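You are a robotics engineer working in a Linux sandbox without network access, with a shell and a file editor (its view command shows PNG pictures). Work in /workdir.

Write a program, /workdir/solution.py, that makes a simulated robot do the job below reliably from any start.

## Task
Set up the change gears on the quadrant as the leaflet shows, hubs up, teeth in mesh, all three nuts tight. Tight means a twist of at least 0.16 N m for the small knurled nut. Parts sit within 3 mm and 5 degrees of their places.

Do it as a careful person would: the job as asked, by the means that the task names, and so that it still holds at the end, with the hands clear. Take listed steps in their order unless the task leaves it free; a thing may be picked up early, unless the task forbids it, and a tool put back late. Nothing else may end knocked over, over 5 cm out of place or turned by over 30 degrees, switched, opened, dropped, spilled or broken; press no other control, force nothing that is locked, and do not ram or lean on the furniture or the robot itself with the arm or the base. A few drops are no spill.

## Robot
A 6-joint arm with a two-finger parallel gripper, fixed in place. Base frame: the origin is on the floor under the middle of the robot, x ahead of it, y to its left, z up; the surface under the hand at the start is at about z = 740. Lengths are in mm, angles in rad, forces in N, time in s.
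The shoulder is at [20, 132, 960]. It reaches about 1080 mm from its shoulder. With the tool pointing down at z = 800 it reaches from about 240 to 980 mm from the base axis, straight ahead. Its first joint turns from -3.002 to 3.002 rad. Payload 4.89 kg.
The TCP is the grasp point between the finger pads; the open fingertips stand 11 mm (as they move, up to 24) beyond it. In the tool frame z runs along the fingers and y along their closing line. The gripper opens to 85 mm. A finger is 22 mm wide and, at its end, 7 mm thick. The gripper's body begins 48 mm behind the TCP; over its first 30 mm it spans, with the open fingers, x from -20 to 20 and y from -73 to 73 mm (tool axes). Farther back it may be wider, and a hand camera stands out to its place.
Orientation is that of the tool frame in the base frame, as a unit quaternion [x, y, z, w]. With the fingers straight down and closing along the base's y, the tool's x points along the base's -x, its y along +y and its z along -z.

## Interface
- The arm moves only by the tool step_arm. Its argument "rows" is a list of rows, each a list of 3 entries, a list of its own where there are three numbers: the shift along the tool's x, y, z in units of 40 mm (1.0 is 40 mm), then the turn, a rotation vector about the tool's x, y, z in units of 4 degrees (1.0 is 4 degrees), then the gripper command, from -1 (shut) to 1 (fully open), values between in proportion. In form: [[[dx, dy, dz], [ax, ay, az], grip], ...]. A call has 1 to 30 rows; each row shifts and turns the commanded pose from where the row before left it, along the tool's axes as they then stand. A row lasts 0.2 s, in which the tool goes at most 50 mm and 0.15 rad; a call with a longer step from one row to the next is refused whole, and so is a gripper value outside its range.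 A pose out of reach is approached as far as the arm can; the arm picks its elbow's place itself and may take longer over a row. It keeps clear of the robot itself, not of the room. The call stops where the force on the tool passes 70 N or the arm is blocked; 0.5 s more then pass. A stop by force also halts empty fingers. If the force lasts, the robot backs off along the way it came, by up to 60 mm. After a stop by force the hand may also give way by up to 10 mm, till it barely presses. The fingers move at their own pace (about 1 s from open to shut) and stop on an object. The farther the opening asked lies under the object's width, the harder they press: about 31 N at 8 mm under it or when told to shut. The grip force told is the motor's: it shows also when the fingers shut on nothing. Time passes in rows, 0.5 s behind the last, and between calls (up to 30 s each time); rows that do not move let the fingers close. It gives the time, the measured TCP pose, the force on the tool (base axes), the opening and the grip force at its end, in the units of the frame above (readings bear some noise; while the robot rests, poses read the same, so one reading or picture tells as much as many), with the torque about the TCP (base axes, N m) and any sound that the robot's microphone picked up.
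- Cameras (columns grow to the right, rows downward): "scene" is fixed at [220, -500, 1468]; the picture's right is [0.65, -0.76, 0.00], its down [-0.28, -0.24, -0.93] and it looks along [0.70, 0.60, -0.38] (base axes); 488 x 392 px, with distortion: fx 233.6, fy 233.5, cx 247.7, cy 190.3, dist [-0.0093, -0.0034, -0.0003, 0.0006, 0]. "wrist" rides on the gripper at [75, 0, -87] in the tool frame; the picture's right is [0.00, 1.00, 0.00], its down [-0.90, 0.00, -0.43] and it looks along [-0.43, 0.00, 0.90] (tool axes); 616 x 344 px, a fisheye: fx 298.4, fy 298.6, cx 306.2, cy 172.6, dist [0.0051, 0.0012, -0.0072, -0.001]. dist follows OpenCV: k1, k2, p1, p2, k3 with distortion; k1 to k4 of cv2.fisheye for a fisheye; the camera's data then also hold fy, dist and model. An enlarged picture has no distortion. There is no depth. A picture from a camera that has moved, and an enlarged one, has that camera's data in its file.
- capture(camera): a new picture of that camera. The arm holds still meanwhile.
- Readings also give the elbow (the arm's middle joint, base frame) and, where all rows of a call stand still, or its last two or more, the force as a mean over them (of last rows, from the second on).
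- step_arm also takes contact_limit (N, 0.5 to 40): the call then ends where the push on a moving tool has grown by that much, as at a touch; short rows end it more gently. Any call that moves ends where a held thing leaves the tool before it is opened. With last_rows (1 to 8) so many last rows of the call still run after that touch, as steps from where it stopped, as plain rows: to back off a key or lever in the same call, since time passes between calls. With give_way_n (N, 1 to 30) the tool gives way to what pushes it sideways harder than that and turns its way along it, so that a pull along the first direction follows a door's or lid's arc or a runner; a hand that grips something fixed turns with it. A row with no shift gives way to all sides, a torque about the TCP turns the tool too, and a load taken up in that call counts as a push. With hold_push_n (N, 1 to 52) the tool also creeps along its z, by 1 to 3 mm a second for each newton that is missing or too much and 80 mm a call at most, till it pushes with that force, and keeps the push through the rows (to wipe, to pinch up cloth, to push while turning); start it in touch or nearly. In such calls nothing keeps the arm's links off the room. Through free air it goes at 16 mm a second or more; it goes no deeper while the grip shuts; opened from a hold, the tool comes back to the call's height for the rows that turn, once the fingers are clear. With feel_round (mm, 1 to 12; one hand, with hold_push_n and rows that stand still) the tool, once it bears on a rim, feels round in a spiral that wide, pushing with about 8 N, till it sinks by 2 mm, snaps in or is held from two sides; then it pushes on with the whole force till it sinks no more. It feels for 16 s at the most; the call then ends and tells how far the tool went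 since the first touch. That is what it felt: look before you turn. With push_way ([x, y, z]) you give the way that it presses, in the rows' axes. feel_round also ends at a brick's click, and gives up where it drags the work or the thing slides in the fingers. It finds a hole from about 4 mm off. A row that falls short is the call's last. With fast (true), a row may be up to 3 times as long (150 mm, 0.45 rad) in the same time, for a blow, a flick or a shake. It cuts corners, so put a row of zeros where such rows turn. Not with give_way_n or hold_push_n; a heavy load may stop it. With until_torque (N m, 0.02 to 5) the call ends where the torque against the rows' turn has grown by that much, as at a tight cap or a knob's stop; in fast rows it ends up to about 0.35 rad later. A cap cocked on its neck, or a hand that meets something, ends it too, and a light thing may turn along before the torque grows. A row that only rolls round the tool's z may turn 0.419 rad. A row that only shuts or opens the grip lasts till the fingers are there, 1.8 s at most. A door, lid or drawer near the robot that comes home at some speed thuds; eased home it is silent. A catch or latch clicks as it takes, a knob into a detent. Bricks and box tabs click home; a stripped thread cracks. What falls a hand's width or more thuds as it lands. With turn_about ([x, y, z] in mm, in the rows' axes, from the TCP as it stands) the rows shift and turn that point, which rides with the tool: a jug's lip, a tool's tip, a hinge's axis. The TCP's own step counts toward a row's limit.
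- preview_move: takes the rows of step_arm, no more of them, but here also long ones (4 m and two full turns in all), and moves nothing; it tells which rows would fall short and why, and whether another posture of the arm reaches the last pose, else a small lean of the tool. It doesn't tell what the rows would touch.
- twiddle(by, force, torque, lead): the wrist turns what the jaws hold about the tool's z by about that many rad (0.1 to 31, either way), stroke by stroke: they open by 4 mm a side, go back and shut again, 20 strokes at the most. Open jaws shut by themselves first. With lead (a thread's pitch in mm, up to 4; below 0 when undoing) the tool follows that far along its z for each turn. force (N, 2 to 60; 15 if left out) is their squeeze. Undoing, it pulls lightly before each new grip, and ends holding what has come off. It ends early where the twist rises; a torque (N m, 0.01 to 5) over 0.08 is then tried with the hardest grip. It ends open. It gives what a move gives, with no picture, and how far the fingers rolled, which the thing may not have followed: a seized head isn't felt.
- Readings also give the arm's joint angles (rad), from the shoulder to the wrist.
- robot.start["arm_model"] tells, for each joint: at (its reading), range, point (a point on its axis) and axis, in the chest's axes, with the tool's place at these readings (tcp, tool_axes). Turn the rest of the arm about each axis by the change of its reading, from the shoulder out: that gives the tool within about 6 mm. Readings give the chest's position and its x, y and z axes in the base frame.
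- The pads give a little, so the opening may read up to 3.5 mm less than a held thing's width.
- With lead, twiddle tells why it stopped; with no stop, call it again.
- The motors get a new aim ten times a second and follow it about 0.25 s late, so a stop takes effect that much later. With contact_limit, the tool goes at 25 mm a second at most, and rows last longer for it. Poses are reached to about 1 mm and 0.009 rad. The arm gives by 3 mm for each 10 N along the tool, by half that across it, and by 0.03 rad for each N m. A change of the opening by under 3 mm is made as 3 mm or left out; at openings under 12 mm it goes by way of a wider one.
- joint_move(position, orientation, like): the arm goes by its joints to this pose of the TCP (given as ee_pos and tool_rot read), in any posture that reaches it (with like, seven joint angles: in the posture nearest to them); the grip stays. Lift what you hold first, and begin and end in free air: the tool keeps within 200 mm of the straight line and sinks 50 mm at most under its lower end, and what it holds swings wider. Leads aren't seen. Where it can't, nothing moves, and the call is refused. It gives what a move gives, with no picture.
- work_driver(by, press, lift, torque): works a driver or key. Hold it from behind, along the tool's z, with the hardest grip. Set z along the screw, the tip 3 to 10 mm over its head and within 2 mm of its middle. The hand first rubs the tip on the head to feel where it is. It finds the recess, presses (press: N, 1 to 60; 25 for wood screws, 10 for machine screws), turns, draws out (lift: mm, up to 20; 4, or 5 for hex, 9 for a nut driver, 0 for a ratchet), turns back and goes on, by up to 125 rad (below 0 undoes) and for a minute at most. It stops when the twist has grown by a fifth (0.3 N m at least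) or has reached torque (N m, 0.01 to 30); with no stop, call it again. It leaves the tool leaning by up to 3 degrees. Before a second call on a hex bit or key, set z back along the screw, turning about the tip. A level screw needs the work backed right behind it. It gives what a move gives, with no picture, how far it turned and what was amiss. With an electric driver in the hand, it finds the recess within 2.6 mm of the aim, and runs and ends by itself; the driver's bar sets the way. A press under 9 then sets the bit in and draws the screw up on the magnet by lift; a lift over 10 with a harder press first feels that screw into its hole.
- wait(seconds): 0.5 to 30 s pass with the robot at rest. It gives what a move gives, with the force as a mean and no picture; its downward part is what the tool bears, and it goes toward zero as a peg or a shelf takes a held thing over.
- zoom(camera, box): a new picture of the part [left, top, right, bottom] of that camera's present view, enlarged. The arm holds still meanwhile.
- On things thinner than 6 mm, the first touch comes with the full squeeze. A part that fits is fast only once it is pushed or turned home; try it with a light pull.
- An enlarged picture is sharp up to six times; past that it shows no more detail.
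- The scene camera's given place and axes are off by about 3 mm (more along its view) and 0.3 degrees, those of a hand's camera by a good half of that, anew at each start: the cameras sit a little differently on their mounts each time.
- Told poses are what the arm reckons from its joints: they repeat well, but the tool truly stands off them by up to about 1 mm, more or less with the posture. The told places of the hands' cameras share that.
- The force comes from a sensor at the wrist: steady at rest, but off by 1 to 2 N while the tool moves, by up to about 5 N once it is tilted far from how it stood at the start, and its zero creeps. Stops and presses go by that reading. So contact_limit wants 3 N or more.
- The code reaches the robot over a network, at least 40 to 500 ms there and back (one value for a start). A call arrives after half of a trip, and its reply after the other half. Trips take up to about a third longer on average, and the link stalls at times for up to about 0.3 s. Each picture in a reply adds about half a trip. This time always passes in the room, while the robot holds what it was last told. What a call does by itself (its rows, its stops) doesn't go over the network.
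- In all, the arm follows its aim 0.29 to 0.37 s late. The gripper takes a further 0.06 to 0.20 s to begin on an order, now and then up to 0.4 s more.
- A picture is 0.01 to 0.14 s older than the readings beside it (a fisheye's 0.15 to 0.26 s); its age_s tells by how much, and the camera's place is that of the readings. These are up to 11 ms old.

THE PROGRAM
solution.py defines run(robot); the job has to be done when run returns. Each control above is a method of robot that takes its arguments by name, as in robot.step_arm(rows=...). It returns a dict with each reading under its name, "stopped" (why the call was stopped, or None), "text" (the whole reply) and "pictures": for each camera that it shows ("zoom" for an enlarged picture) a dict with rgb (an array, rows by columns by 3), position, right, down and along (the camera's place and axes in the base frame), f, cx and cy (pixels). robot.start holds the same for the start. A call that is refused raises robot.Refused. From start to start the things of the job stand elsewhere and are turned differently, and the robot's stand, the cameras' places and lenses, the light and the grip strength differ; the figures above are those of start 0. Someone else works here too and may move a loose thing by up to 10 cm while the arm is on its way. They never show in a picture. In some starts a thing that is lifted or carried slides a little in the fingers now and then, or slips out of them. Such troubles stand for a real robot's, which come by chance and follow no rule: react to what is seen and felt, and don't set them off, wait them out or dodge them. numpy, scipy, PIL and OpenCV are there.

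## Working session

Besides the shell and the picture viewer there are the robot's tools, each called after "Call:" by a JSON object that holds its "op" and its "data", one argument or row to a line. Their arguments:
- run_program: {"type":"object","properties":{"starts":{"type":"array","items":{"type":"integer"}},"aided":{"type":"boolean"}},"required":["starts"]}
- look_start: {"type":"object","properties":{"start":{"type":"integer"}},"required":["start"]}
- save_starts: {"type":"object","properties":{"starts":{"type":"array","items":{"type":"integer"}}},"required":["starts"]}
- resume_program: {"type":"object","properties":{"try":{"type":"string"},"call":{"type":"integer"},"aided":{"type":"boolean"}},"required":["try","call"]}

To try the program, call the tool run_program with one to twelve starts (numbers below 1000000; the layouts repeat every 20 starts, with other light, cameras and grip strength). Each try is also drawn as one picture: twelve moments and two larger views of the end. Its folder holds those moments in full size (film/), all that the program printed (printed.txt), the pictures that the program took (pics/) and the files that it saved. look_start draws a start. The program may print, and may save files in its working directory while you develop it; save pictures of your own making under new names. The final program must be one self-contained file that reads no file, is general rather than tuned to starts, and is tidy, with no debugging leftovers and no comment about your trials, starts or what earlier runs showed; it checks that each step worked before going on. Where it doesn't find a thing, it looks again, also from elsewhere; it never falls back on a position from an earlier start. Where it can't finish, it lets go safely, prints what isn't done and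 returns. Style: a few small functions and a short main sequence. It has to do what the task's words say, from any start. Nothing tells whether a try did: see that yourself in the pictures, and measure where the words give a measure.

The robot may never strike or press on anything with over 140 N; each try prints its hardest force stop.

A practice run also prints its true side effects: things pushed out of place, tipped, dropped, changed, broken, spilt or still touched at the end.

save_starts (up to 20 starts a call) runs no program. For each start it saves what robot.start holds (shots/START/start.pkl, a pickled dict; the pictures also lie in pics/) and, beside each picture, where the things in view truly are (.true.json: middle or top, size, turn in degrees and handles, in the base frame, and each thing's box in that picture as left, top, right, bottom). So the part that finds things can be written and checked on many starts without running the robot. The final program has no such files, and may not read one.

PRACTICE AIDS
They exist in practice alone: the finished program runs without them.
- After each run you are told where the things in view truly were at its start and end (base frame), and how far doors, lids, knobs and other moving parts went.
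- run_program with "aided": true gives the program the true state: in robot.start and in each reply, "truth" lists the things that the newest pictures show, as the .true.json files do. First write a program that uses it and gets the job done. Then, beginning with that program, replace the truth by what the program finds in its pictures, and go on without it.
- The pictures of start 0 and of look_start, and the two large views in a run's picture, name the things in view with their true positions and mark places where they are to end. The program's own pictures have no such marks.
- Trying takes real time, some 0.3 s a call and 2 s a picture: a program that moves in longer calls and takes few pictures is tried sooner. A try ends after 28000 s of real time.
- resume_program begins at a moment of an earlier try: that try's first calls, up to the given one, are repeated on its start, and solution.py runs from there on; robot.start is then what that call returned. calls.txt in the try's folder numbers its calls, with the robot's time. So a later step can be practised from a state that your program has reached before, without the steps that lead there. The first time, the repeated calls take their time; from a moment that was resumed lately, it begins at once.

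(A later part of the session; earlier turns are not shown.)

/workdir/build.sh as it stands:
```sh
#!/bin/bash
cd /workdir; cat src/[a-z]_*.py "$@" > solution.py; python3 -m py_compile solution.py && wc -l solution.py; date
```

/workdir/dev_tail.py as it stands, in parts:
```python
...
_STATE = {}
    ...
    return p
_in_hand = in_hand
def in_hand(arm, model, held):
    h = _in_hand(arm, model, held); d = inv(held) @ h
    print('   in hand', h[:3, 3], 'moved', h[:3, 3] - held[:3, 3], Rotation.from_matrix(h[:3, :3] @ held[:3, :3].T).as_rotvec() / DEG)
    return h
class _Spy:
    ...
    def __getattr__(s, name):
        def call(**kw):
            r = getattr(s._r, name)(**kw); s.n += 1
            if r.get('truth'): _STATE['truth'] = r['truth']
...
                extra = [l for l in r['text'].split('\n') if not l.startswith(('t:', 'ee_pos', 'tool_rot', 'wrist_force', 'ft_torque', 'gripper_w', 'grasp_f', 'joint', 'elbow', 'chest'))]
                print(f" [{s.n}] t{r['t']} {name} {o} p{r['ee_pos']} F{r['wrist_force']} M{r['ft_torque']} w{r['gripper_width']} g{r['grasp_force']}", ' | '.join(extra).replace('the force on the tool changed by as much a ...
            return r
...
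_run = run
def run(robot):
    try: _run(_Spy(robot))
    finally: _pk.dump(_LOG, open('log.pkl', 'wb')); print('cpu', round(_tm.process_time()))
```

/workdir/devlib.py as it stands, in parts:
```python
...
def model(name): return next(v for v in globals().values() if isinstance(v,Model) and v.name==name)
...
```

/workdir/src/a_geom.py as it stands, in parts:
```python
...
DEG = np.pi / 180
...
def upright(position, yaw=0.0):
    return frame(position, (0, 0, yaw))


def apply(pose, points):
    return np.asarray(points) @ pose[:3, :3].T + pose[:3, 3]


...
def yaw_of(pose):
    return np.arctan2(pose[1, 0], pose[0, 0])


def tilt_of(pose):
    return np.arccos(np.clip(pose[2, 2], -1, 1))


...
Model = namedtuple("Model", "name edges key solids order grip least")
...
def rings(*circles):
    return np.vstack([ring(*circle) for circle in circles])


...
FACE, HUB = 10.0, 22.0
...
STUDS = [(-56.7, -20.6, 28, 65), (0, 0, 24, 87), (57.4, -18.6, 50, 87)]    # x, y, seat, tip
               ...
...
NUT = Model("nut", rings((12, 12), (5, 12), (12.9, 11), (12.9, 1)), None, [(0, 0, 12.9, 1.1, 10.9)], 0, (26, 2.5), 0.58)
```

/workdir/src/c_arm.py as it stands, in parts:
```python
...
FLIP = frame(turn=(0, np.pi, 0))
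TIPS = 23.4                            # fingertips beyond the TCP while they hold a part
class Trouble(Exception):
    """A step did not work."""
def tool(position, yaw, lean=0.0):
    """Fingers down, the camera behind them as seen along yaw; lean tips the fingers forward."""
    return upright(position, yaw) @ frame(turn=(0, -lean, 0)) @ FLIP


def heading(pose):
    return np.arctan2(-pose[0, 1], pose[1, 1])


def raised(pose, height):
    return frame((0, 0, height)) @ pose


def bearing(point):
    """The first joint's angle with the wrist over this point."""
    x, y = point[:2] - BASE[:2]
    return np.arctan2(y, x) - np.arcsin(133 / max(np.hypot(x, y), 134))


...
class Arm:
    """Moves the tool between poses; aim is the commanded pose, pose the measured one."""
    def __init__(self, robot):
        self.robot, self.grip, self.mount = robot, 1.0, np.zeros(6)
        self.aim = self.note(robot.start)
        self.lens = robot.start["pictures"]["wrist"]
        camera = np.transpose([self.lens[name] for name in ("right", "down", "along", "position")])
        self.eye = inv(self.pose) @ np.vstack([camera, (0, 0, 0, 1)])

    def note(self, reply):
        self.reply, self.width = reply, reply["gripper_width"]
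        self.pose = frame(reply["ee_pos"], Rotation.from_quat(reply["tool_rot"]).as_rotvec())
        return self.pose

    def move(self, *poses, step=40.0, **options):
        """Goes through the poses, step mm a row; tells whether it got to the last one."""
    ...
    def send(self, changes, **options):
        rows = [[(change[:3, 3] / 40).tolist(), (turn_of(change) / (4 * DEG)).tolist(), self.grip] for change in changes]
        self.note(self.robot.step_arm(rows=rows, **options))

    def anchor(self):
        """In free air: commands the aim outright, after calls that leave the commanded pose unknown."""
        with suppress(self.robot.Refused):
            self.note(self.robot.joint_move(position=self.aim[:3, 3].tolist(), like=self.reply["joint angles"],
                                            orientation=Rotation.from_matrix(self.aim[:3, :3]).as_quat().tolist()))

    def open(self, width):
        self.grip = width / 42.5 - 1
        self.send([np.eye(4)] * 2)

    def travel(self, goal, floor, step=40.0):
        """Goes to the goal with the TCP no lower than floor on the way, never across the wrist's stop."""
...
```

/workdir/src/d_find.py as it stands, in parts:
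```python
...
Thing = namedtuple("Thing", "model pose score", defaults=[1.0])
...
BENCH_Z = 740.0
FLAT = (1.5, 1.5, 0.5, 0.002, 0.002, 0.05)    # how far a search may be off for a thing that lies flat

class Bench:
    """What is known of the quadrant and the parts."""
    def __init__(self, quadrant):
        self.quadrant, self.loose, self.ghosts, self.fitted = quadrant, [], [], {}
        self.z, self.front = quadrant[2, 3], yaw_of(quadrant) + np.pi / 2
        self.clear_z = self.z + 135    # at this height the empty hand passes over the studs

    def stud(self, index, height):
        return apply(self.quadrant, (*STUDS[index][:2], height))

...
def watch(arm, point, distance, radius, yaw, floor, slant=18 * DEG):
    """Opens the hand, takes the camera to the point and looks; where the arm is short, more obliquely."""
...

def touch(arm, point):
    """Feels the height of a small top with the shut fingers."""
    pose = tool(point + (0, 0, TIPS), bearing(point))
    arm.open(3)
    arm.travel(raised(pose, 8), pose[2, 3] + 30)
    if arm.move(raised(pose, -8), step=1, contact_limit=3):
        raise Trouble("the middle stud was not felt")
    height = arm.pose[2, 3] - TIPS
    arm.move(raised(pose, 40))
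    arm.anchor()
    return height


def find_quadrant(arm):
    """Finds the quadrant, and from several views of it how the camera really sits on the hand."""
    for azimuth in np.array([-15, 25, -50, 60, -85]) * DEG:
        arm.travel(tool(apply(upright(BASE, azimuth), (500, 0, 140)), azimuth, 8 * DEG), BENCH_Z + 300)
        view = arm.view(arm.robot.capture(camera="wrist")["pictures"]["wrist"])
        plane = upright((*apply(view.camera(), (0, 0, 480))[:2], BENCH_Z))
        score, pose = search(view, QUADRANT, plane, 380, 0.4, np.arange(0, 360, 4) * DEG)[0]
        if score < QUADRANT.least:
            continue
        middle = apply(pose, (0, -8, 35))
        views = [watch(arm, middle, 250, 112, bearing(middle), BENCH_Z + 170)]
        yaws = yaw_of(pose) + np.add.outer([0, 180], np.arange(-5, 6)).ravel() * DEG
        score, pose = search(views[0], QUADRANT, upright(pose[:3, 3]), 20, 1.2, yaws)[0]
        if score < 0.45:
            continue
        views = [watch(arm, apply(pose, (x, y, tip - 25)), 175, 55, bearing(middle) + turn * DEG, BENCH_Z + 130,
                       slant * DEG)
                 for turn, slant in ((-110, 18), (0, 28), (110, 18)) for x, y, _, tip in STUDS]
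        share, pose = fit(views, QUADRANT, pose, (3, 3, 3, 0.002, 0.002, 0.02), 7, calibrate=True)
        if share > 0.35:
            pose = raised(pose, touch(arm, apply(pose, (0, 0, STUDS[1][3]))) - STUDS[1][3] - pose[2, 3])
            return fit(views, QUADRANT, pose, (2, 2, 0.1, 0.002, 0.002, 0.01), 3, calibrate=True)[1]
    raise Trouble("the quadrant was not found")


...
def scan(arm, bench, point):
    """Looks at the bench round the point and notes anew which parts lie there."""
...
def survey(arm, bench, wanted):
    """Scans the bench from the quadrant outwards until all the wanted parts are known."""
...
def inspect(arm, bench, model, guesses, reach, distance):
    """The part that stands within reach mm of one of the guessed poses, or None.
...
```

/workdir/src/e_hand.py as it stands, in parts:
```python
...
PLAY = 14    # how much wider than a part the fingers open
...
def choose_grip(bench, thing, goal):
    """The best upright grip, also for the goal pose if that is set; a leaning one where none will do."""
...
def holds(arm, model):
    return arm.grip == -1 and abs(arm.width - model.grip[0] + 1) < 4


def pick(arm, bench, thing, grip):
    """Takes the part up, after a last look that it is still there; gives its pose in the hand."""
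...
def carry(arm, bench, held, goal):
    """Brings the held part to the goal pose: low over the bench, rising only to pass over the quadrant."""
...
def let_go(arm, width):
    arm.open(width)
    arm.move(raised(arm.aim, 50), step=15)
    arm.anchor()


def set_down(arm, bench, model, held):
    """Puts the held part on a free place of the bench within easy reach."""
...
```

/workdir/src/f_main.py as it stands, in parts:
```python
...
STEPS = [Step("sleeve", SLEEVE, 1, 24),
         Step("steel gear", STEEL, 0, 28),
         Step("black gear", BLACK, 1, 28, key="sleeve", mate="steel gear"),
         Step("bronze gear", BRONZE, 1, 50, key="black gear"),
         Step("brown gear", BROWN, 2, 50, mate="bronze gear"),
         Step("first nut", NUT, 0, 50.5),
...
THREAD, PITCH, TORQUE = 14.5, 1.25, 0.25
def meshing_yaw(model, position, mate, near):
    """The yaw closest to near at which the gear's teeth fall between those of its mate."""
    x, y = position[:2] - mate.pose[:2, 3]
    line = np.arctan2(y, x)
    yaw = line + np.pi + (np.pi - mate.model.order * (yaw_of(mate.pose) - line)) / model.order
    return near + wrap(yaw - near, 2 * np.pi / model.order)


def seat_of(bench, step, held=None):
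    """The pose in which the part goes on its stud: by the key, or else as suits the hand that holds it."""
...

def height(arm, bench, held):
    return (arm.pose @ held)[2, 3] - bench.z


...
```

View /workdir/v/a.png

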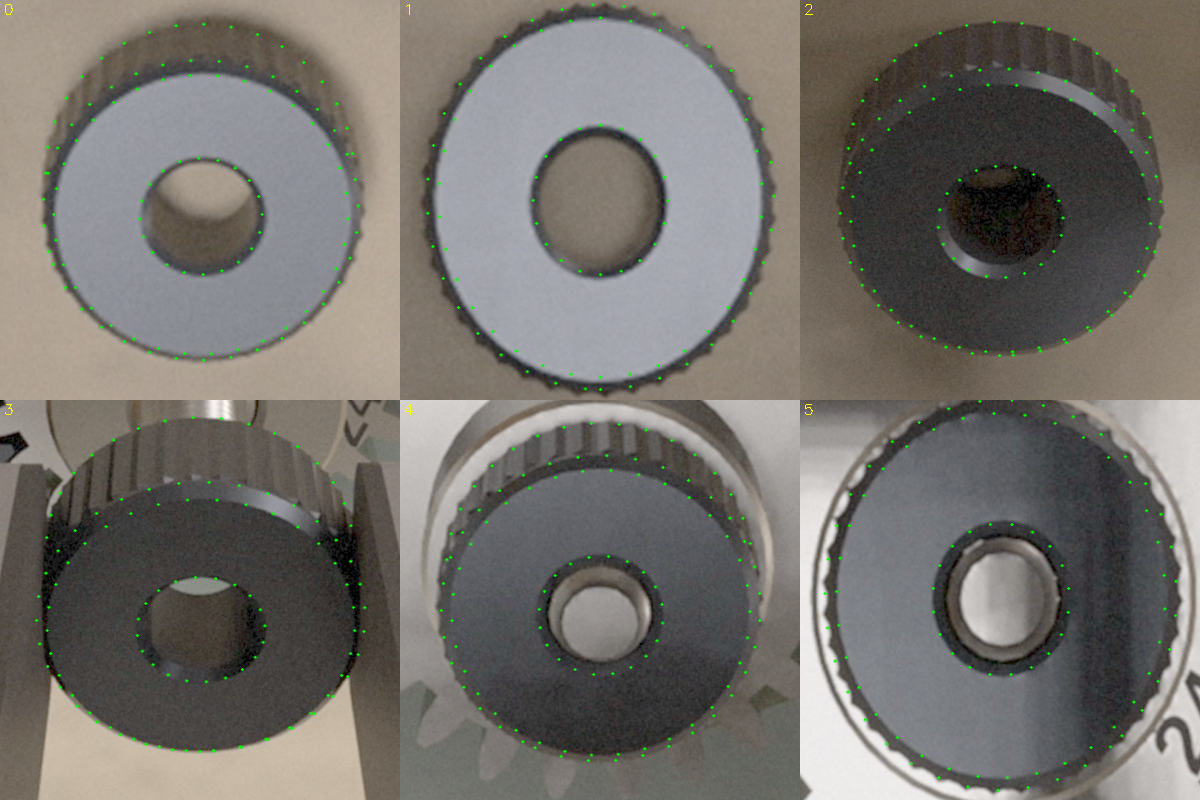

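```bash
cd /workdir && python3 - <<'E'
p='src/a_geom.py'; s=open(p).read()
a=s.index('NUT = Model('); b=s.index('\n',a)
s=s[:a]+'''NUT = Model("nut", rings((12.2, 12), (5.05, 12), (13.05, 11.1), (13.05, 0.9)), None,
            [(0, 0, 13.05, 1, 11)], 0, (26, 2.5), 0.58)'''+s[b:]
open(p,'w').write(s)

p='src/d_find.py'; s=open(p).read()
a=s.index('def touch('); b=s.index('def find_quadrant(')
s=s[:a]+'''def touch(arm, point, width, span):
    """Feels with the fingertips, width mm apart, for a top within span mm over or under the point; gives its z."""
    pose = tool(point + (0, 0, TIPS), bearing(point))
    arm.open(width)
    arm.travel(raised(pose, span), pose[2, 3] + 60)
    arm.move(raised(pose, -span), step=1, contact_limit=3)
    felt, height = arm.reply["stopped"], arm.pose[2, 3] - TIPS
    arm.move(raised(pose, 60))
    if not felt:
        raise Trouble("a stud was not felt")
    return height


'''+s[b:]
s=s.replace("touch(arm, apply(pose, (0, 0, STUDS[1][3])))","touch(arm, apply(pose, (0, 0, STUDS[1][3])), 3, 8)")
s=s.replace("FLAT = (1.5, 1.5, 0.5,","FLAT = (1.5, 1.5, 0.25,")
open(p,'w').write(s)

p='src/c_arm.py'; s=open(p).read()
s=s.replace("        self.eye = inv(self.pose) @ np.vstack([camera, (0, 0, 0, 1)])\n","        self.eye = inv(self.pose) @ np.vstack([camera, (0, 0, 0, 1)])\n        self.anchor()\n")
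open(p,'w').write(s)

p='src/f_main.py'; s=open(p).read()
s=s[:s.index('def height(')]
s+='''def lower(arm, held, approach, way, home):
    """Lowers the held part through the approach and then the way, until its underside is below z = home.

    On the approach it makes up for what the arm misses sideways; where it catches on a rim, it feels round.
    """
    trim = np.eye(4)
    for pose in approach:
        if not arm.move(trim @ pose @ inv(held), step=3, contact_limit=8):
            break
        trim[:2, 3] += 0.4 * (pose - arm.pose @ held)[:2, 3]
    for feel in (False, True, False, True, False):
        if arm.width < 10:
            break
        if feel:
            arm.send([np.eye(4)] * 3, hold_push_n=8, feel_round=4)
            arm.aim = arm.pose
            trim[:2, 3] = (arm.pose @ held - way[-1])[:2, 3]
        else:
            all(arm.move(trim @ pose @ inv(held), step=2, contact_limit=8) for pose in way)
        if (arm.pose @ held)[2, 3] < home:
            return
    raise Trouble("it did not go down its stud")


def put_on(arm, bench, step, held):
    """Takes the held part to its stud and lowers it: a nut onto the thread, the others to their seats."""
    seat = meshed = seat_of(bench, step, held)
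    tip = STUDS[step.stud][3] - step.seat
    carry(arm, bench, held, raised(seat, tip + 12))
    held = in_hand(arm, step.model, held)
    if step.mate:
        meshed = upright(seat[:3, 3], meshing_yaw(step.model, seat[:3, 3], bench.fitted[step.mate], yaw_of(seat)))
    if step.model is NUT:
        lower(arm, held, [raised(seat, tip + rise) for rise in (8, 5, 3)], [raised(seat, tip - 9)], seat[2, 3] + tip - 3)
    else:
        lower(arm, held, [raised(seat, tip - drop) for drop in (-3, 4, 8, 11)],
              [raised(seat, FACE + 5), raised(meshed, FACE + 2), raised(meshed, -4)], seat[2, 3] + 4)


def attempt(arm, bench, step, thing):
    """One go at bringing a part to its stud; if that fails, a part still in the hand is put back on the bench."""
    held = None
    try:
        grip = choose_grip(bench, thing, seat_of(bench, step))
        held = pick(arm, bench, thing, grip)
        if tilt_of(grip @ FLIP) > 3 * DEG:
            raise Trouble("it lies far off and is first brought nearer")
        put_on(arm, bench, step, held)
        let_go(arm, step.model.grip[0] + 10)
    except Trouble as trouble:
        print(f"{step.name}: {trouble}")
        if held is not None and holds(arm, step.model):
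            set_down(arm, bench, step.model, held)
        else:
            let_go(arm, step.model.grip[0] + PLAY)
            scan(arm, bench, arm.pose[:3, 3])


def on_stud(arm, bench, step):
    """The step's part if it shows on its stud, at whatever height; else None."""
    heights = np.arange(step.seat, STUDS[step.stud][3], 3)
    return inspect(arm, bench, step.model, [upright(bench.stud(step.stud, z)) for z in heights], 1.5, 210)


def fit_part(arm, bench, step):
    """Fits the sleeve or a gear; tells whether it is seen on its seat."""
    thing = on_stud(arm, bench, step) if step.name in bench.tried else None
    for other in STEPS:
        if step.name in bench.tried and other.name in (step.key, step.mate):
            bench.fitted[other.name] = on_stud(arm, bench, other) or bench.fitted[other.name]
    bench.tried.add(step.name)
    if not (thing and thing.pose[2, 3] < bench.z + step.seat + 4):
        attempt(arm, bench, step, thing or locate(arm, bench, step.model))
        thing = on_stud(arm, bench, step)
    if thing and thing.pose[2, 3] < bench.z + step.seat + 4:
        bench.fitted[step.name] = thing
        return True


def nut_rise(arm, bench, step):
    """How far over its seat the nut is felt; -12 where there is none."""
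    top = bench.stud(step.stud, step.seat + 12)
    return touch(arm, top, 14, 18) - top[2]


def tighten(arm, bench, step):
    """Turns the nut down, centring the hand anew every few strokes; tells whether the twist rose."""
    place = bench.stud(step.stud, step.seat + 4 + TIPS)
    arm.open(38)
    arm.travel(tool(place, bench.front), place[2] + 30, 10)
    for _ in range(10):
        stopped = arm.note(arm.robot.twiddle(by=7.8, force=15, torque=TORQUE, lead=PITCH)) is not None and arm.reply["stopped"]
        arm.aim = arm.pose
        if stopped:
            break
        arm.move(tool(place, heading(arm.pose)), step=5)
    let_go(arm, 38)
    return "twist" in str(stopped)


def fit_nut(arm, bench, step):
    """Fits a nut; tells whether it is tight and felt on its seat."""
    if step.name not in bench.tried or nut_rise(arm, bench, step) < -6:
        bench.tried.add(step.name)
        attempt(arm, bench, step, locate(arm, bench, NUT))
        if nut_rise(arm, bench, step) < -6:
            return False
    if tighten(arm, bench, step) and abs(nut_rise(arm, bench, step)) < 2:
        bench.fitted[step.name] = Thing(NUT, upright(bench.stud(step.stud, step.seat)))
        return True


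def do_step(arm, bench, step):
    for _ in range(6):
        try:
            if (fit_nut if step.model is NUT else fit_part)(arm, bench, step):
                return
        except (Trouble, arm.robot.Refused) as trouble:
            print(f"{step.name}: {trouble}")
    raise Trouble(f"the {step.name} could not be fitted")


def run(robot):
    arm = Arm(robot)
    bench = Bench(find_quadrant(arm))
    survey(arm, bench, [step.model for step in STEPS])
    for step in STEPS:
        do_step(arm, bench, step)
    watch(arm, bench.stud(1, 40), 330, 130, bench.front, bench.clear_z)
'''
open(p,'w').write(s)
p='src/d_find.py'; s=open(p).read()
s=s.replace("self.fitted = quadrant, [], [], {}","self.fitted, self.tried = quadrant, [], [], {}, set()")
open(p,'w').write(s)

p='dev_tail.py'; s=open(p).read()
s=s.replace("_in_hand = in_hand\n","""_nut_rise = nut_rise
def nut_rise(arm, bench, step):
    r = _nut_rise(arm, bench, step); print('   nut rise', round(r, 2)); return r
_locate = locate
class _Stop(Exception): pass
def locate(arm, bench, model):
    try: return _locate(arm, bench, model)
    except Trouble as e:
        if 'not found' in str(e):
            _STATE['nf'] = _STATE.get('nf', 0) + 1
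            if _STATE['nf'] > 1: raise _Stop(str(e))
        raise
_in_hand = in_hand
""")
s=s.replace("""def run(robot):
    try: _run(_Spy(robot))
    finally: _pk.dump(_LOG, open('log.pkl', 'wb')); print('cpu', round(_tm.process_time()))""","""_print, _OUT = print, []
def print(*a):
    line = ' '.join(map(str, a)); _OUT.append(line)
    if not line.startswith((' ', '=', '[')): _print(line, '@', _STATE['arm'].robot.n)
def run(robot):
    import traceback
    try: _run(_Spy(robot)); print('DONE')
    except Exception as e: _OUT.append(traceback.format_exc()); print('FAILED', repr(e))
    finally: _pk.dump(_LOG, open('log.pkl', 'wb')); print('cpu', round(_tm.process_time())); open('out.txt', 'w').write('\\n'.join(_OUT))""")
s=s.replace("' | '.join(extra)","' | '.join(l for l in extra if 'mean force' not in l)")
open(p,'w').write(s)
E
./build.sh dev_tail.py
```

```text
910 solution.py
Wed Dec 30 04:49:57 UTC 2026
```

Call:
{"op": "run_program", "data": {
  "starts": [61,63,64,65,66,67]
}}

```text
start 61: the program ran to its end; ended at 354 s after 110 calls; force stops 0; side effects: none; picture: runs/014_start61/film.png
truly, at the start (base frame, mm): keyed sleeve middle [821.0, -408.0, 764.0], turned 4.0 degrees; bright steel gear middle [859.0, -203.0, 751.0], turned 82.0 degrees; black keyed gear middle [576.0, -212.0, 751.0], turned 24.0 degrees; bronze keyed gear middle [1066.0, -161.0, 751.0], turned 135.0 degrees; brown fibre gear middle [874.0, 38.0, 751.0], turned -26.0 degrees; small knurled nut middle [717.0, -429.0, 746.0], turned -143.0 degrees; small knurled nut middle [644.0, -272.0, 746.0], turned -148.0 degrees; small knurled nut middle [564.0, -401.0, 746.0], turned -55.0 degrees
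truly, at the end (base frame, mm): keyed sleeve middle [773.0, -361.0, 752.0], turned -67.0 degrees; bright steel gear middle [859.0, -203.0, 751.0], turned 82.0 degrees; black keyed gear middle [576.0, -212.0, 751.0], turned 24.0 degrees; bronze keyed gear middle [1066.0, -161.0, 751.0], turned 135.0 degrees; brown fibre gear middle [874.0, 38.0, 751.0], turned -26.0 degrees; small knurled nut middle [717.0, -429.0, 746.0], turned -143.0 degrees; small knurled nut middle [644.0, -272.0, 746.0], turned -148.0 degrees; small knurled nut middle [564.0, -401.0, 746.0], turned -55.0 degrees; gear grease tin middle [636.0, -919.0, 775.0], turned -35.0 degrees
sleeve: the arm was stopped on its way @ 49
sleeve: the sleeve was not found @ 83
FAILED _Stop('the sleeve was not found') @ 110
cpu 133 @ 110

start 63: the program ran to its end; ended at 1288 s after 363 calls; force stops 0; side effects: none; picture: runs/014_start63/film.png
truly, at the start (base frame, mm): keyed sleeve middle [1003.0, -226.0, 764.0], turned 25.0 degrees; bright steel gear middle [940.0, -87.0, 751.0], turned 157.0 degrees; black keyed gear middle [620.0, -447.0, 751.0], turned -81.0 degrees; bronze keyed gear middle [853.0, -149.0, 751.0], turned -54.0 degrees; brown fibre gear middle [603.0, -136.0, 751.0], turned -83.0 degrees; small knurled nut middle [530.0, -550.0, 746.0], turned -177.0 degrees; small knurled nut middle [529.0, -412.0, 746.0], turned 115.0 degrees; small knurled nut middle [785.0, -333.0, 746.0], turned -63.0 degrees
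truly, at the end (base frame, mm): bright steel gear middle [698.0, -249.0, 779.0], turned 116.0 degrees; black keyed gear middle [672.0, -304.0, 779.0], turned -14.0 degrees; bronze keyed gear middle [672.0, -304.0, 801.0], turned -15.0 degrees; brown fibre gear middle [618.0, -331.0, 801.0], turned -74.0 degrees; small knurled nut middle [618.0, -331.0, 819.0], turned -160.0 degrees; small knurled nut middle [672.0, -304.0, 819.0], turned 139.0 degrees; small knurled nut middle [697.0, -249.0, 797.0], turned -45.0 degrees; leaflet middle [868.0, -518.0, 873.0], turned -139.0 degrees
sleeve: it lies far off and is first brought nearer @ 52
DONE @ 363
cpu 137 @ 363

start 64: the program ran to its end; ended at 1462 s after 372 calls; force stops 0; side effects: none; picture: runs/014_start64/film.png
truly, at the start (base frame, mm): keyed sleeve middle [730.0, -135.0, 764.0], turned -170.0 degrees; bright steel gear middle [631.0, -289.0, 751.0], turned 31.0 degrees; black keyed gear middle [459.0, -427.0, 751.0], turned 102.0 degrees; bronze keyed gear middle [869.0, -238.0, 751.0], turned -50.0 degrees; brown fibre gear middle [823.0, -85.0, 751.0], turned 89.0 degrees; small knurled nut middle [656.0, -216.0, 746.0], turned -156.0 degrees; small knurled nut middle [678.0, -443.0, 746.0], turned 9.0 degrees; small knurled nut middle [660.0, -682.0, 746.0], turned 128.0 degrees
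truly, at the end (base frame, mm): bright steel gear middle [697.0, -320.0, 779.0], turned 15.0 degrees; black keyed gear middle [672.0, -375.0, 779.0], turned 153.0 degrees; bronze keyed gear middle [672.0, -375.0, 801.0], turned 153.0 degrees; brown fibre gear middle [618.0, -402.0, 801.0], turned 49.0 degrees; small knurled nut middle [672.0, -375.0, 819.0], turned -168.0 degrees; small knurled nut middle [697.0, -320.0, 797.0], turned 27.0 degrees; small knurled nut middle [618.0, -402.0, 819.0], turned 136.0 degrees; leaflet middle [934.0, -511.0, 873.0], turned -131.0 degrees
sleeve: the sleeve has been moved @ 44
third nut: it lies far off and is first brought nearer @ 302
DONE @ 372
cpu 61 @ 372

start 65: the program ran to its end; ended at 1173 s after 339 calls; force stops 0; side effects: none; picture: runs/014_start65/film.png
truly, at the start (base frame, mm): keyed sleeve middle [535.0, -204.0, 764.0], turned 115.0 degrees; bright steel gear middle [790.0, -411.0, 751.0], turned -95.0 degrees; black keyed gear middle [484.0, -537.0, 751.0], turned -10.0 degrees; bronze keyed gear middle [639.0, -204.0, 751.0], turned -71.0 degrees; brown fibre gear middle [955.0, -229.0, 751.0], turned 149.0 degrees; small knurled nut middle [557.0, -405.0, 746.0], turned 152.0 degrees; small knurled nut middle [647.0, -483.0, 746.0], turned 99.0 degrees; small knurled nut middle [747.0, -482.0, 746.0], turned -119.0 degrees
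truly, at the end (base frame, mm): bright steel gear middle [733.0, -285.0, 779.0], turned -110.0 degrees; black keyed gear middle [707.0, -340.0, 779.0], turned 117.0 degrees; bronze keyed gear middle [707.0, -340.0, 801.0], turned 117.0 degrees; brown fibre gear middle [654.0, -367.0, 801.0], turned 148.0 degrees; small knurled nut middle [733.0, -285.0, 797.0], turned 139.0 degrees; small knurled nut middle [707.0, -340.0, 819.0], turned 109.0 degrees; small knurled nut middle [653.0, -367.0, 819.0], turned -104.0 degrees; leaflet middle [822.0, -643.0, 873.0], turned -142.0 degrees
bronze gear: the bronze gear has been moved @ 130
brown gear: it lies far off and is first brought nearer @ 177
DONE @ 339
cpu 77 @ 339

start 66: the program ran to its end; ended at 1296 s after 319 calls; force stops 0; side effects: none; picture: runs/014_start66/film.png
truly, at the start (base frame, mm): keyed sleeve middle [647.0, 408.0, 764.0], turned 14.0 degrees; bright steel gear middle [578.0, 411.0, 751.0], turned -92.0 degrees; black keyed gear middle [777.0, -27.0, 751.0], turned -177.0 degrees; bronze keyed gear middle [757.0, 345.0, 751.0], turned -117.0 degrees; brown fibre gear middle [677.0, 495.0, 751.0], turned -178.0 degrees; small knurled nut middle [722.0, 279.0, 746.0], turned 23.0 degrees; small knurled nut middle [508.0, -17.0, 746.0], turned -105.0 degrees; small knurled nut middle [785.0, 116.0, 746.0], turned -159.0 degrees
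truly, at the end (base frame, mm): bright steel gear middle [619.0, 267.0, 779.0], turned -125.0 degrees; black keyed gear middle [640.0, 210.0, 779.0], turned -9.0 degrees; bronze keyed gear middle [640.0, 210.0, 801.0], turned -9.0 degrees; brown fibre gear middle [622.0, 153.0, 801.0], turned 171.0 degrees; small knurled nut middle [619.0, 267.0, 797.0], turned 28.0 degrees; small knurled nut middle [621.0, 153.0, 819.0], turned -78.0 degrees; small knurled nut middle [640.0, 210.0, 819.0], turned -136.0 degrees; leaflet middle [962.0, 248.0, 873.0], turned -91.0 degrees
second nut: the nut has been moved @ 220
DONE @ 319
cpu 62 @ 319

start 67: the program ran to its end; ended at 1351 s after 341 calls; force stops 0; side effects: none; picture: runs/014_start67/film.png
truly, at the start (base frame, mm): keyed sleeve middle [539.0, -217.0, 764.0], turned 87.0 degrees; bright steel gear middle [722.0, -311.0, 751.0], turned 43.0 degrees; black keyed gear middle [614.0, -500.0, 751.0], turned -164.0 degrees; bronze keyed gear middle [757.0, -420.0, 751.0], turned 125.0 degrees; brown fibre gear middle [957.0, -131.0, 751.0], turned 118.0 degrees; small knurled nut middle [584.0, -245.0, 746.0], turned -55.0 degrees; small knurled nut middle [461.0, -571.0, 746.0], turned -156.0 degrees; small knurled nut middle [512.0, -696.0, 746.0], turned 33.0 degrees
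truly, at the end (base frame, mm): bright steel gear middle [626.0, -320.0, 779.0], turned -5.0 degrees; black keyed gear middle [601.0, -375.0, 779.0], turned 107.0 degrees; bronze keyed gear middle [601.0, -375.0, 801.0], turned 107.0 degrees; brown fibre gear middle [547.0, -402.0, 801.0], turned 81.0 degrees; small knurled nut middle [627.0, -320.0, 797.0], turned -53.0 degrees; small knurled nut middle [601.0, -375.0, 819.0], turned -120.0 degrees; small knurled nut middle [547.0, -402.0, 819.0], turned 63.0 degrees; leaflet middle [794.0, -626.0, 873.0], turned -141.0 degrees
brown gear: it lies far off and is first brought nearer @ 158
DONE @ 341
cpu 89 @ 341
```

```bash
cd /workdir; ls; ls runs; wc -l src/*.py; cat build.sh; cat dev_tail.py
```

```text
__pycache__
base.py
build.sh
dev_survey.py
dev_tail.py
devlib.py
exp1.py
exp2.py
exp3.py
geo.py
mkstate.py
mont.py
pfit.py
pics
qfit.pkl
qfit.py
runs
shots
solution.py
src
src_old1
start0
state.py
t1.py
t2.py
tri.py
v
002_start0
003_start0
004_start0
005_start20
005_start21
005_start22
005_start23
005_start24
005_start25
005_start26
005_start27
005_start28
005_start29
006_start40
006_start41
006_start46
007_start40
008_start40
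009_start42
010_start42
011_start42
012_start20
012_start21
012_start22
012_start24
012_start25
012_start26
012_start27
012_start29
012_start30
012_start31
013_start42
014_start61
014_start63
014_start64
014_start65
014_start66
014_start67
  117 src/a_geom.py
  163 src/b_vision.py
  111 src/c_arm.py
  163 src/d_find.py
  117 src/e_hand.py
  164 src/f_main.py
  835 total
#!/bin/bash
cd /workdir; cat src/[a-z]_*.py "$@" > solution.py; python3 -m py_compile solution.py && wc -l solution.py; date


# ================= development only
import pickle as _pk, time as _tm
np.set_printoptions(precision=2, suppress=True, linewidth=200)
_LOG = []
def _ps(p): return f"{p[:3,3].round(2)} yaw {yaw_of(p)/DEG:.1f} tilt {tilt_of(p)/DEG:.1f}"
def _pic(v):
    d = dict(v.picture); d['told'] = v.told; d['rgb'] = cv2.imencode('.jpg', d['rgb'], [1, 97])[1]; return d
_fit, _search, _note = fit, search, Arm.note
def fit(views, model, guess, spread, window=1.2, calibrate=False):
    s, p = _fit(views, model, guess, spread, window, calibrate)
    _LOG.append(dict(kind='fit', pics=[_pic(v) for v in views], model=model.name, guess=guess, pose=p, spread=spread, mount=views[0].mount.copy(), truth=_STATE.get('truth'), tool=_STATE['arm'].pose))
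    print(f"  fit#{len(_LOG)-1} {model.name} {s:.2f} {_ps(p)}", views[0].mount if calibrate else '')
    return s, p
def search(view, model, plane, reach, scale, yaws=None):
    pk = _search(view, model, plane, reach, scale, yaws)
    if reach > 100 and model.name == 'nut':
        _LOG.append(dict(kind='scan', pics=[_pic(view)], plane=plane, mount=view.mount.copy(), truth=_STATE.get('truth')))
    if 3 < reach < 100 or model is QUADRANT: print(f"  search {model.name}", [round(float(a[0]), 2) for a in pk[:3]], pk[0][1][:3, 3].round())
    return pk
_STATE = {}
_attempt = do_step
def do_step(arm, bench, step):
    print('=====', step.name, 'call', arm.robot.n)
    _pk.dump((bench.__dict__ | dict(loose=[(t.model.name, t.pose, t.score) for t in bench.loose], ghosts=[], fitted={k: (t.model.name, t.pose) for k, t in bench.fitted.items()}), arm.mount, arm.eye, {k: v for k, v in arm.lens.items()}, arm.aim, arm.grip), open(f'state_{arm.robot.n}.pkl', 'wb'))
    return _attempt(arm, bench, step)
_find_key = find_key
def find_key(arm, bench, model, pose, views):
    p = _find_key(arm, bench, model, pose, views)
    turns = np.linspace(0, 2 * np.pi, model.order or 120, endpoint=False); sc = sum(key_scores(v, model, p, turns) for v in views)
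    print('   key', round(yaw_of(p) / DEG, 1), len(views), sc[0].round(2), sc[abs(wrap(turns)) > 30 * DEG].max().round(2), [t['yaw'] for t in _STATE.get('truth') or [] if model.name.split()[0] in t['name']])
    return p
_nut_rise = nut_rise
def nut_rise(arm, bench, step):
    r = _nut_rise(arm, bench, step); print('   nut rise', round(r, 2)); return r
_locate = locate
class _Stop(Exception): pass
def locate(arm, bench, model):
    try: return _locate(arm, bench, model)
    except Trouble as e:
        if 'not found' in str(e):
            _STATE['nf'] = _STATE.get('nf', 0) + 1
            if _STATE['nf'] > 1: raise _Stop(str(e))
        raise
_in_hand = in_hand
def in_hand(arm, model, held):
    h = _in_hand(arm, model, held); d = inv(held) @ h
    print('   in hand', h[:3, 3], 'moved', h[:3, 3] - held[:3, 3], Rotation.from_matrix(h[:3, :3] @ held[:3, :3].T).as_rotvec() / DEG)
    return h
class _Spy:
    def __init__(s, robot): s._r = robot; s.start = robot.start; s.Refused = robot.Refused; s.n = 0
    def __getattr__(s, name):
        def call(**kw):
            r = getattr(s._r, name)(**kw); s.n += 1
            if r.get('truth'): _STATE['truth'] = r['truth']
            o = {k: v for k, v in kw.items() if k not in ('rows', 'camera', 'box', 'position', 'orientation', 'like')}
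            if 'ee_pos' in r and (o or name == 'joint_move' or r['stopped'] or r['grasp_force'] > 3 or 'sound' in r['text']):
                extra = [l for l in r['text'].split('\n') if not l.startswith(('t:', 'ee_pos', 'tool_rot', 'wrist_force', 'ft_torque', 'gripper_w', 'grasp_f', 'joint', 'elbow', 'chest'))]
                print(f" [{s.n}] t{r['t']} {name} {o} p{r['ee_pos']} F{r['wrist_force']} M{r['ft_torque']} w{r['gripper_width']} g{r['grasp_force']}", ' | '.join(l for l in extra if 'mean force' not in l).replace('the force on the tool changed by as much as was asked; the commanded pose now lies on the row\'s line, as far along as the tool got', 'TOUCH'))
            return r
        return call
_init = Arm.__init__
def _init2(self, robot): _STATE['arm'] = self; _init(self, robot)
Arm.__init__ = _init2
_run = run
_print, _OUT = print, []
def print(*a):
    line = ' '.join(map(str, a)); _OUT.append(line)
    if not line.startswith((' ', '=', '[')): _print(line, '@', _STATE['arm'].robot.n)
def run(robot):
    import traceback
    try: _run(_Spy(robot)); print('DONE')
    except Exception as e: _OUT.append(traceback.format_exc()); print('FAILED', repr(e))
    finally: _pk.dump(_LOG, open('log.pkl', 'wb')); print('cpu', round(_tm.process_time())); open('out.txt', 'w').write('\n'.join(_OUT))
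```

```bash
cd /workdir; cat src/a_geom.py src/b_vision.py
```

```text
"""Sets up the change gears on the quadrant: sleeve, four gears, three nuts.

Every thing is found by matching a model of its edges to wrist-camera pictures.
Poses are 4x4 matrices; a thing's origin is the middle of its underside.
"""
from collections import namedtuple
from contextlib import suppress

import cv2
import numpy as np
from numpy.linalg import inv, norm
from scipy.signal import fftconvolve
from scipy.spatial.transform import Rotation

DEG = np.pi / 180


# ---------------------------------------------------------------- geometry

def frame(position=(0, 0, 0), turn=(0, 0, 0)):
    pose = np.eye(4)
    pose[:3, :3] = Rotation.from_rotvec(turn).as_matrix()
    pose[:3, 3] = position
    return pose


def upright(position, yaw=0.0):
    return frame(position, (0, 0, yaw))


def apply(pose, points):
    return np.asarray(points) @ pose[:3, :3].T + pose[:3, 3]


def turn_of(pose):
    return Rotation.from_matrix(pose[:3, :3]).as_rotvec()


def yaw_of(pose):
    return np.arctan2(pose[1, 0], pose[0, 0])


def tilt_of(pose):
    return np.arccos(np.clip(pose[2, 2], -1, 1))


def wrap(angle, period=2 * np.pi):
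    return (angle + period / 2) % period - period / 2


# ---------------------------------------------------------------- models

# edges and key: rows of point and tangent; solids: upright cylinders (x, y, radius, bottom, top);
# order: how often the edges repeat in a turn (0: round); grip: width and height of the fingertips;
# least: the lowest score that counts as a match.
Model = namedtuple("Model", "name edges key solids order grip least")


def path(corners, z, step=1.5):
    rows = []
    corners = np.array([(*corner, z)[:3] for corner in corners], float)
    for a, b in zip(corners, corners[1:]):
        count = max(1, round(norm(b - a) / step))
        rows += [(*(a + (b - a) * (k + 0.5) / count), *(b - a) / norm(b - a)) for k in range(count)]
    return np.array(rows)


def ring(radius, z, x=0.0, y=0.0):
    a = np.linspace(0, 2 * np.pi, int(20 + 4 * radius), endpoint=False)
    return np.c_[x + radius * np.cos(a), y + radius * np.sin(a), z + 0 * a, -np.sin(a), np.cos(a), 0 * a]


def rings(*circles):
    return np.vstack([ring(*circle) for circle in circles])


def radius_of(model):
    return norm(model.edges[:, :2], axis=1).max()


def gear_model(name, teeth, keyed):
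    pitch = 2 * np.pi / teeth
    flank = [(teeth + rise, half / (teeth + rise)) for rise, half in TOOTH]
    tooth = [(r, -a) for r, a in flank] + flank[::-1] + [(flank[0][0], pitch - flank[0][1])]
    rim = [path([(r * np.cos(a + k * pitch), r * np.sin(a + k * pitch)) for r, a in tooth], FACE, 3)
           for k in range(teeth)]
    edges = np.vstack([*rim, rings((14.6, HUB), (9.8 if keyed else 6.8, HUB))])
    key = path([(9.7, -2.35), (12.1, -2.35), (12.1, 2.35), (9.7, 2.35)], HUB, 0.4) if keyed else None
    solids = [(0, 0, 15, FACE, HUB - 0.5), (0, 0, teeth + 2, 0, FACE - 0.5)]
    return Model(name, edges, key, solids, teeth, (30, FACE + 2), 0.14 + 5.5 / teeth)


def quadrant_model():
    plate = path([(-105, -50), (105, -50), (105, 34), (-105, 34), (-105, -50)], 11.7, 3)
    edges, solids = [plate], []
    for x, y, seat, tip in STUDS:
        edges.append(ring(3, tip, x, y))
        solids += [(x, y, 6, seat, tip - 15), (x, y, 4, tip - 15, tip - 1)]
        if x:
            edges.append(ring(13, seat - 0.4, x, y))
            solids.append((x, y, 13, 24, seat - 0.5))
    return Model("quadrant", np.vstack(edges), None, solids, 1, None, 0.38)


FACE, HUB = 10.0, 22.0
TOOTH = [(-2.6, 1.55), (-1.0, 1.5), (0.5, 1.15), (2.0, 0.47)]    # over the pitch circle, half width
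STUDS = [(-56.7, -20.6, 28, 65), (0, 0, 24, 87), (57.4, -18.6, 50, 87)]    # x, y, seat, tip
QUADRANT = quadrant_model()
STEEL = gear_model("steel gear", 24, False)
BLACK = gear_model("black gear", 36, True)
BRONZE = gear_model("bronze gear", 20, True)
BROWN = gear_model("brown gear", 40, False)
SLEEVE = Model("sleeve", rings((8.4, 48), (6.8, 48), (9, 47.4), (6.2, 47.4), (13.4, 4), (14, 3.4)),
               np.vstack([path([(9.4, y), (11.4, y)], 43, 0.3) for y in (-2, 2)]),
               [(0, 0, 9, 4, 47.3), (0, 0, 14, 0, 3.3)], 0, (18, 22), 0.5)
NUT = Model("nut", rings((12.2, 12), (5.05, 12), (13.05, 11.1), (13.05, 0.9)), None,
            [(0, 0, 13.05, 1, 11)], 0, (26, 2.5), 0.58)


# ---------------------------------------------------------------- vision

class View:
    """A wrist-camera picture. mount: how far the camera is off its told place (mm) and axes (mrad)."""

    def __init__(self, picture, told, mount):
        self.picture, self.told, self.mount = picture, told, mount
        self.image = cv2.GaussianBlur(np.log(np.float32(picture["rgb"]) + 12), (0, 0), 0.8)

    def camera(self):
        return self.told @ frame(self.mount[:3], self.mount[3:] / 1000)

    def pixels(self, pose, points):
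        return project(self.picture, apply(inv(self.camera()) @ pose, points))

    def scale(self, pose):
        return self.picture["f"] / norm(self.told[:3, 3] - pose[:3, 3])

    def sample(self, pixels):
        return cv2.remap(self.image, np.float32(pixels), None, cv2.INTER_LINEAR, borderValue=[np.nan] * 3)


def project(lens, points):
    flat = points[..., :2] / np.maximum(points[..., 2:], 1e-3)
    if lens.get("model") == "fisheye":
        radius = norm(flat, axis=-1, keepdims=True) + 1e-9
        angle = np.arctan(radius)
        flat = flat / radius * angle * np.polyval([*lens["dist"][::-1], 1], angle ** 2)
    return flat * [lens["f"], lens.get("fy", lens["f"])] + [lens["cx"], lens["cy"]]


def visible(edges, solids, eye):
    """The edge points that no solid hides from the eye."""
    points, rays = edges[:, :3], eye - edges[:, :3]
    seen = np.ones(len(edges), bool)
    for x, y, radius, bottom, top in solids:
        enter, leave = np.sort(np.clip(([[bottom], [top]] - points[:, 2]) / rays[:, 2], 0, 1), axis=0)
        start = points[:, :2] - (x, y)
        nearest = np.clip(-(start * rays[:, :2]).sum(1) / ((rays[:, :2] ** 2).sum(1) + 1e-9), enter, leave)
        seen &= (norm(start + nearest[:, None] * rays[:, :2], axis=1) > radius - 0.15) | (leave <= enter)
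    return edges[seen]


def outline(model, eye):
    """The model's edges as seen from the eye, with the sides of its tall solids."""
    edges = [model.edges]
    for x, y, radius, bottom, top in model.solids:
        away = np.hypot(eye[0] - x, eye[1] - y)
        if top - bottom > 15 and away > 3 * radius:
            for side in (-1, 1):
                a = np.arctan2(eye[1] - y, eye[0] - x) + side * np.arccos(radius / away)
                foot = (x + radius * np.cos(a), y + radius * np.sin(a))
                edges.append(path([(*foot, bottom + 2), (*foot, top - 1)], 0))
    return visible(np.vstack(edges), model.solids, eye)


def directions(image):
    """Edge direction at each pixel as a complex number of twice its angle and a length below 1."""
    field = ((cv2.Sobel(image, -1, 1, 0) + 1j * cv2.Sobel(image, -1, 0, 1)) ** 2).sum(2)
    field = np.nan_to_num(field)
    return field / (abs(field) + 6 * np.median(np.append(abs(field[field != 0]), 1)) + 1e-3)


def search(view, model, plane, reach, scale, yaws=None):
    """Slides the model over the plane, up to reach mm from its origin; gives peaks as (score, pose)."""
    margin = int(radius_of(model) * scale) + 2
    half = int(reach * scale) + margin
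    grid = np.dstack(np.meshgrid(*[np.arange(-half, half + 1) / scale] * 2))
    fields = {z: directions(view.sample(view.pixels(plane, np.dstack([grid, np.full(grid.shape[:2], z)]))))
              for z in np.unique(model.edges[:, 2].round())}
    if yaws is None:
        yaws = np.arange(4) * np.pi / 2 / model.order if model.order else [0.0]
    maps = []
    for yaw in yaws:
        turn = upright((0, 0, 0), yaw)
        edges = visible(model.edges, model.solids, inv(plane @ turn)[:3] @ view.camera()[:, 3])
        cells = np.round(margin - apply(turn, edges[:, :3])[:, 1::-1] * scale).astype(int)
        weights = -((edges[:, 3] - 1j * edges[:, 4]) * np.exp(-1j * yaw)) ** 2 / len(edges)
        maps.append(0)
        for z, field in fields.items():
            kernel, level = np.zeros((2 * margin + 1,) * 2, np.complex64), edges[:, 2].round() == z
            np.add.at(kernel, tuple(cells[level].T), weights[level])
            maps[-1] += fftconvolve(field, kernel, "valid").real
    best, which = np.max(maps, 0), np.argmax(maps, 0)
    rows, cols = np.nonzero(best == cv2.dilate(best, np.ones((margin, margin), np.uint8)))
    peaks = sorted(zip(-best[rows, cols], rows, cols))[:6]
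    return [(-score, plane @ upright((*grid[i + margin, j + margin], 0), yaws[which[i, j]]))
            for score, i, j in peaks]


def probe(view, pose, edges, window):
    """Looks across each edge point for the strongest edge within window mm.

    Gives the pixels found, the normals in mm per pixel, and which points found a clear edge.
    """
    pixels = view.pixels(pose, edges[:, :3])
    along = view.pixels(pose, edges[:, :3] + 0.1 * edges[:, 3:]) - pixels
    across = along[:, ::-1] * (-1, 1) / (norm(along, axis=1, keepdims=True) + 1e-9)
    scale = view.scale(pose)
    steps = np.arange(-np.ceil(window * scale) - 2, np.ceil(window * scale) + 2.1, 0.5)
    profile = view.sample(pixels[:, None] + across[:, None] * steps[:, None])
    slope = np.nan_to_num(norm(profile[:, 4:] - profile[:, :-4], axis=2))
    peak = np.clip(slope.argmax(1), 1, slope.shape[1] - 2)
    before, top, after = (slope[np.arange(len(peak)), peak + k] for k in (-1, 0, 1))
    shift = steps[peak + 2] + np.clip(0.25 * (before - after) / (before - 2 * top + after - 1e-9), -0.5, 0.5)
    clear = (top > 0.06) & (top >= before) & (top >= after)
    return pixels + across * shift[:, None], across / scale, clear


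def solve(residuals, state, spread, weights, noise):
    """One robust Gauss-Newton step; each unknown is expected within its spread of zero."""
    base = residuals(state * spread)
    slopes = np.array([residuals((state + 0.01 * step) * spread) - base for step in np.eye(len(state))]) * 100
    step = 0 * state
    for _ in range(10):
        weighted = slopes * weights / (noise ** 2 + (base + step @ slopes) ** 2)
        step = -np.linalg.solve(weighted @ slopes.T + np.eye(len(state)), weighted @ base + state)
    return state + step


def fit(views, model, guess, spread, window=1.2, calibrate=False):
    """Refines a pose, and with calibrate the camera's mount; gives (share of edges found, pose).

    spread: how far the guess may be off, along and about its own axes (mm, rad).
    """
    mount, before = views[0].mount, views[0].mount.copy()
    spread = np.r_[spread, np.array([2, 2, 3, 4, 4, 4]) * calibrate]

    def posed(change):
        mount[:] = before + change[6:]
        return guess @ frame(change[:3], change[3:6])

    def residuals(change):
        pose = posed(change)
        return np.concatenate([((view.pixels(pose, edges[:, :3]) - pixels) * across).sum(1)
                               for view, edges, pixels, across, _ in found])

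    state = np.zeros(12)
    for width in np.geomspace(window, 0.3, int(6 + window)):
        pose, found = posed(state * spread), []
        for view in views:
            edges = outline(model, inv(pose)[:3] @ view.camera()[:, 3])
            found.append((view, edges, *probe(view, pose, edges, width)))
        clear = np.concatenate([entry[-1] for entry in found])
        state = solve(residuals, state, spread, clear * 60 * len(views) / len(clear), width / 2)
    return np.mean(clear & (abs(residuals(state * spread)) < 0.3)), posed(state * spread)


def key_scores(view, model, pose, turns):
    """How sharply the key's edges show if the part stands turned by each of these angles."""
    scores = []
    for turn in turns:
        turned = pose @ upright((0, 0, 0), turn)
        edges = visible(model.key, model.solids, inv(turned)[:3] @ view.camera()[:, 3])
        pixels = view.pixels(turned, edges[:, :3])
        along = view.pixels(turned, edges[:, :3] + 0.1 * edges[:, 3:]) - pixels
        across = along[:, ::-1] * (-1, 1) / (norm(along, axis=1, keepdims=True) + 1e-9)
        across *= 0.45 * view.scale(pose)
        sides = view.sample(np.stack([pixels - across, pixels + across])) if len(edges) else np.zeros((2, 1, 3))
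        scores.append(np.nansum(np.tanh(norm(sides[1] - sides[0], axis=1) / 0.4)) / len(model.key))
    return np.array(scores)
```

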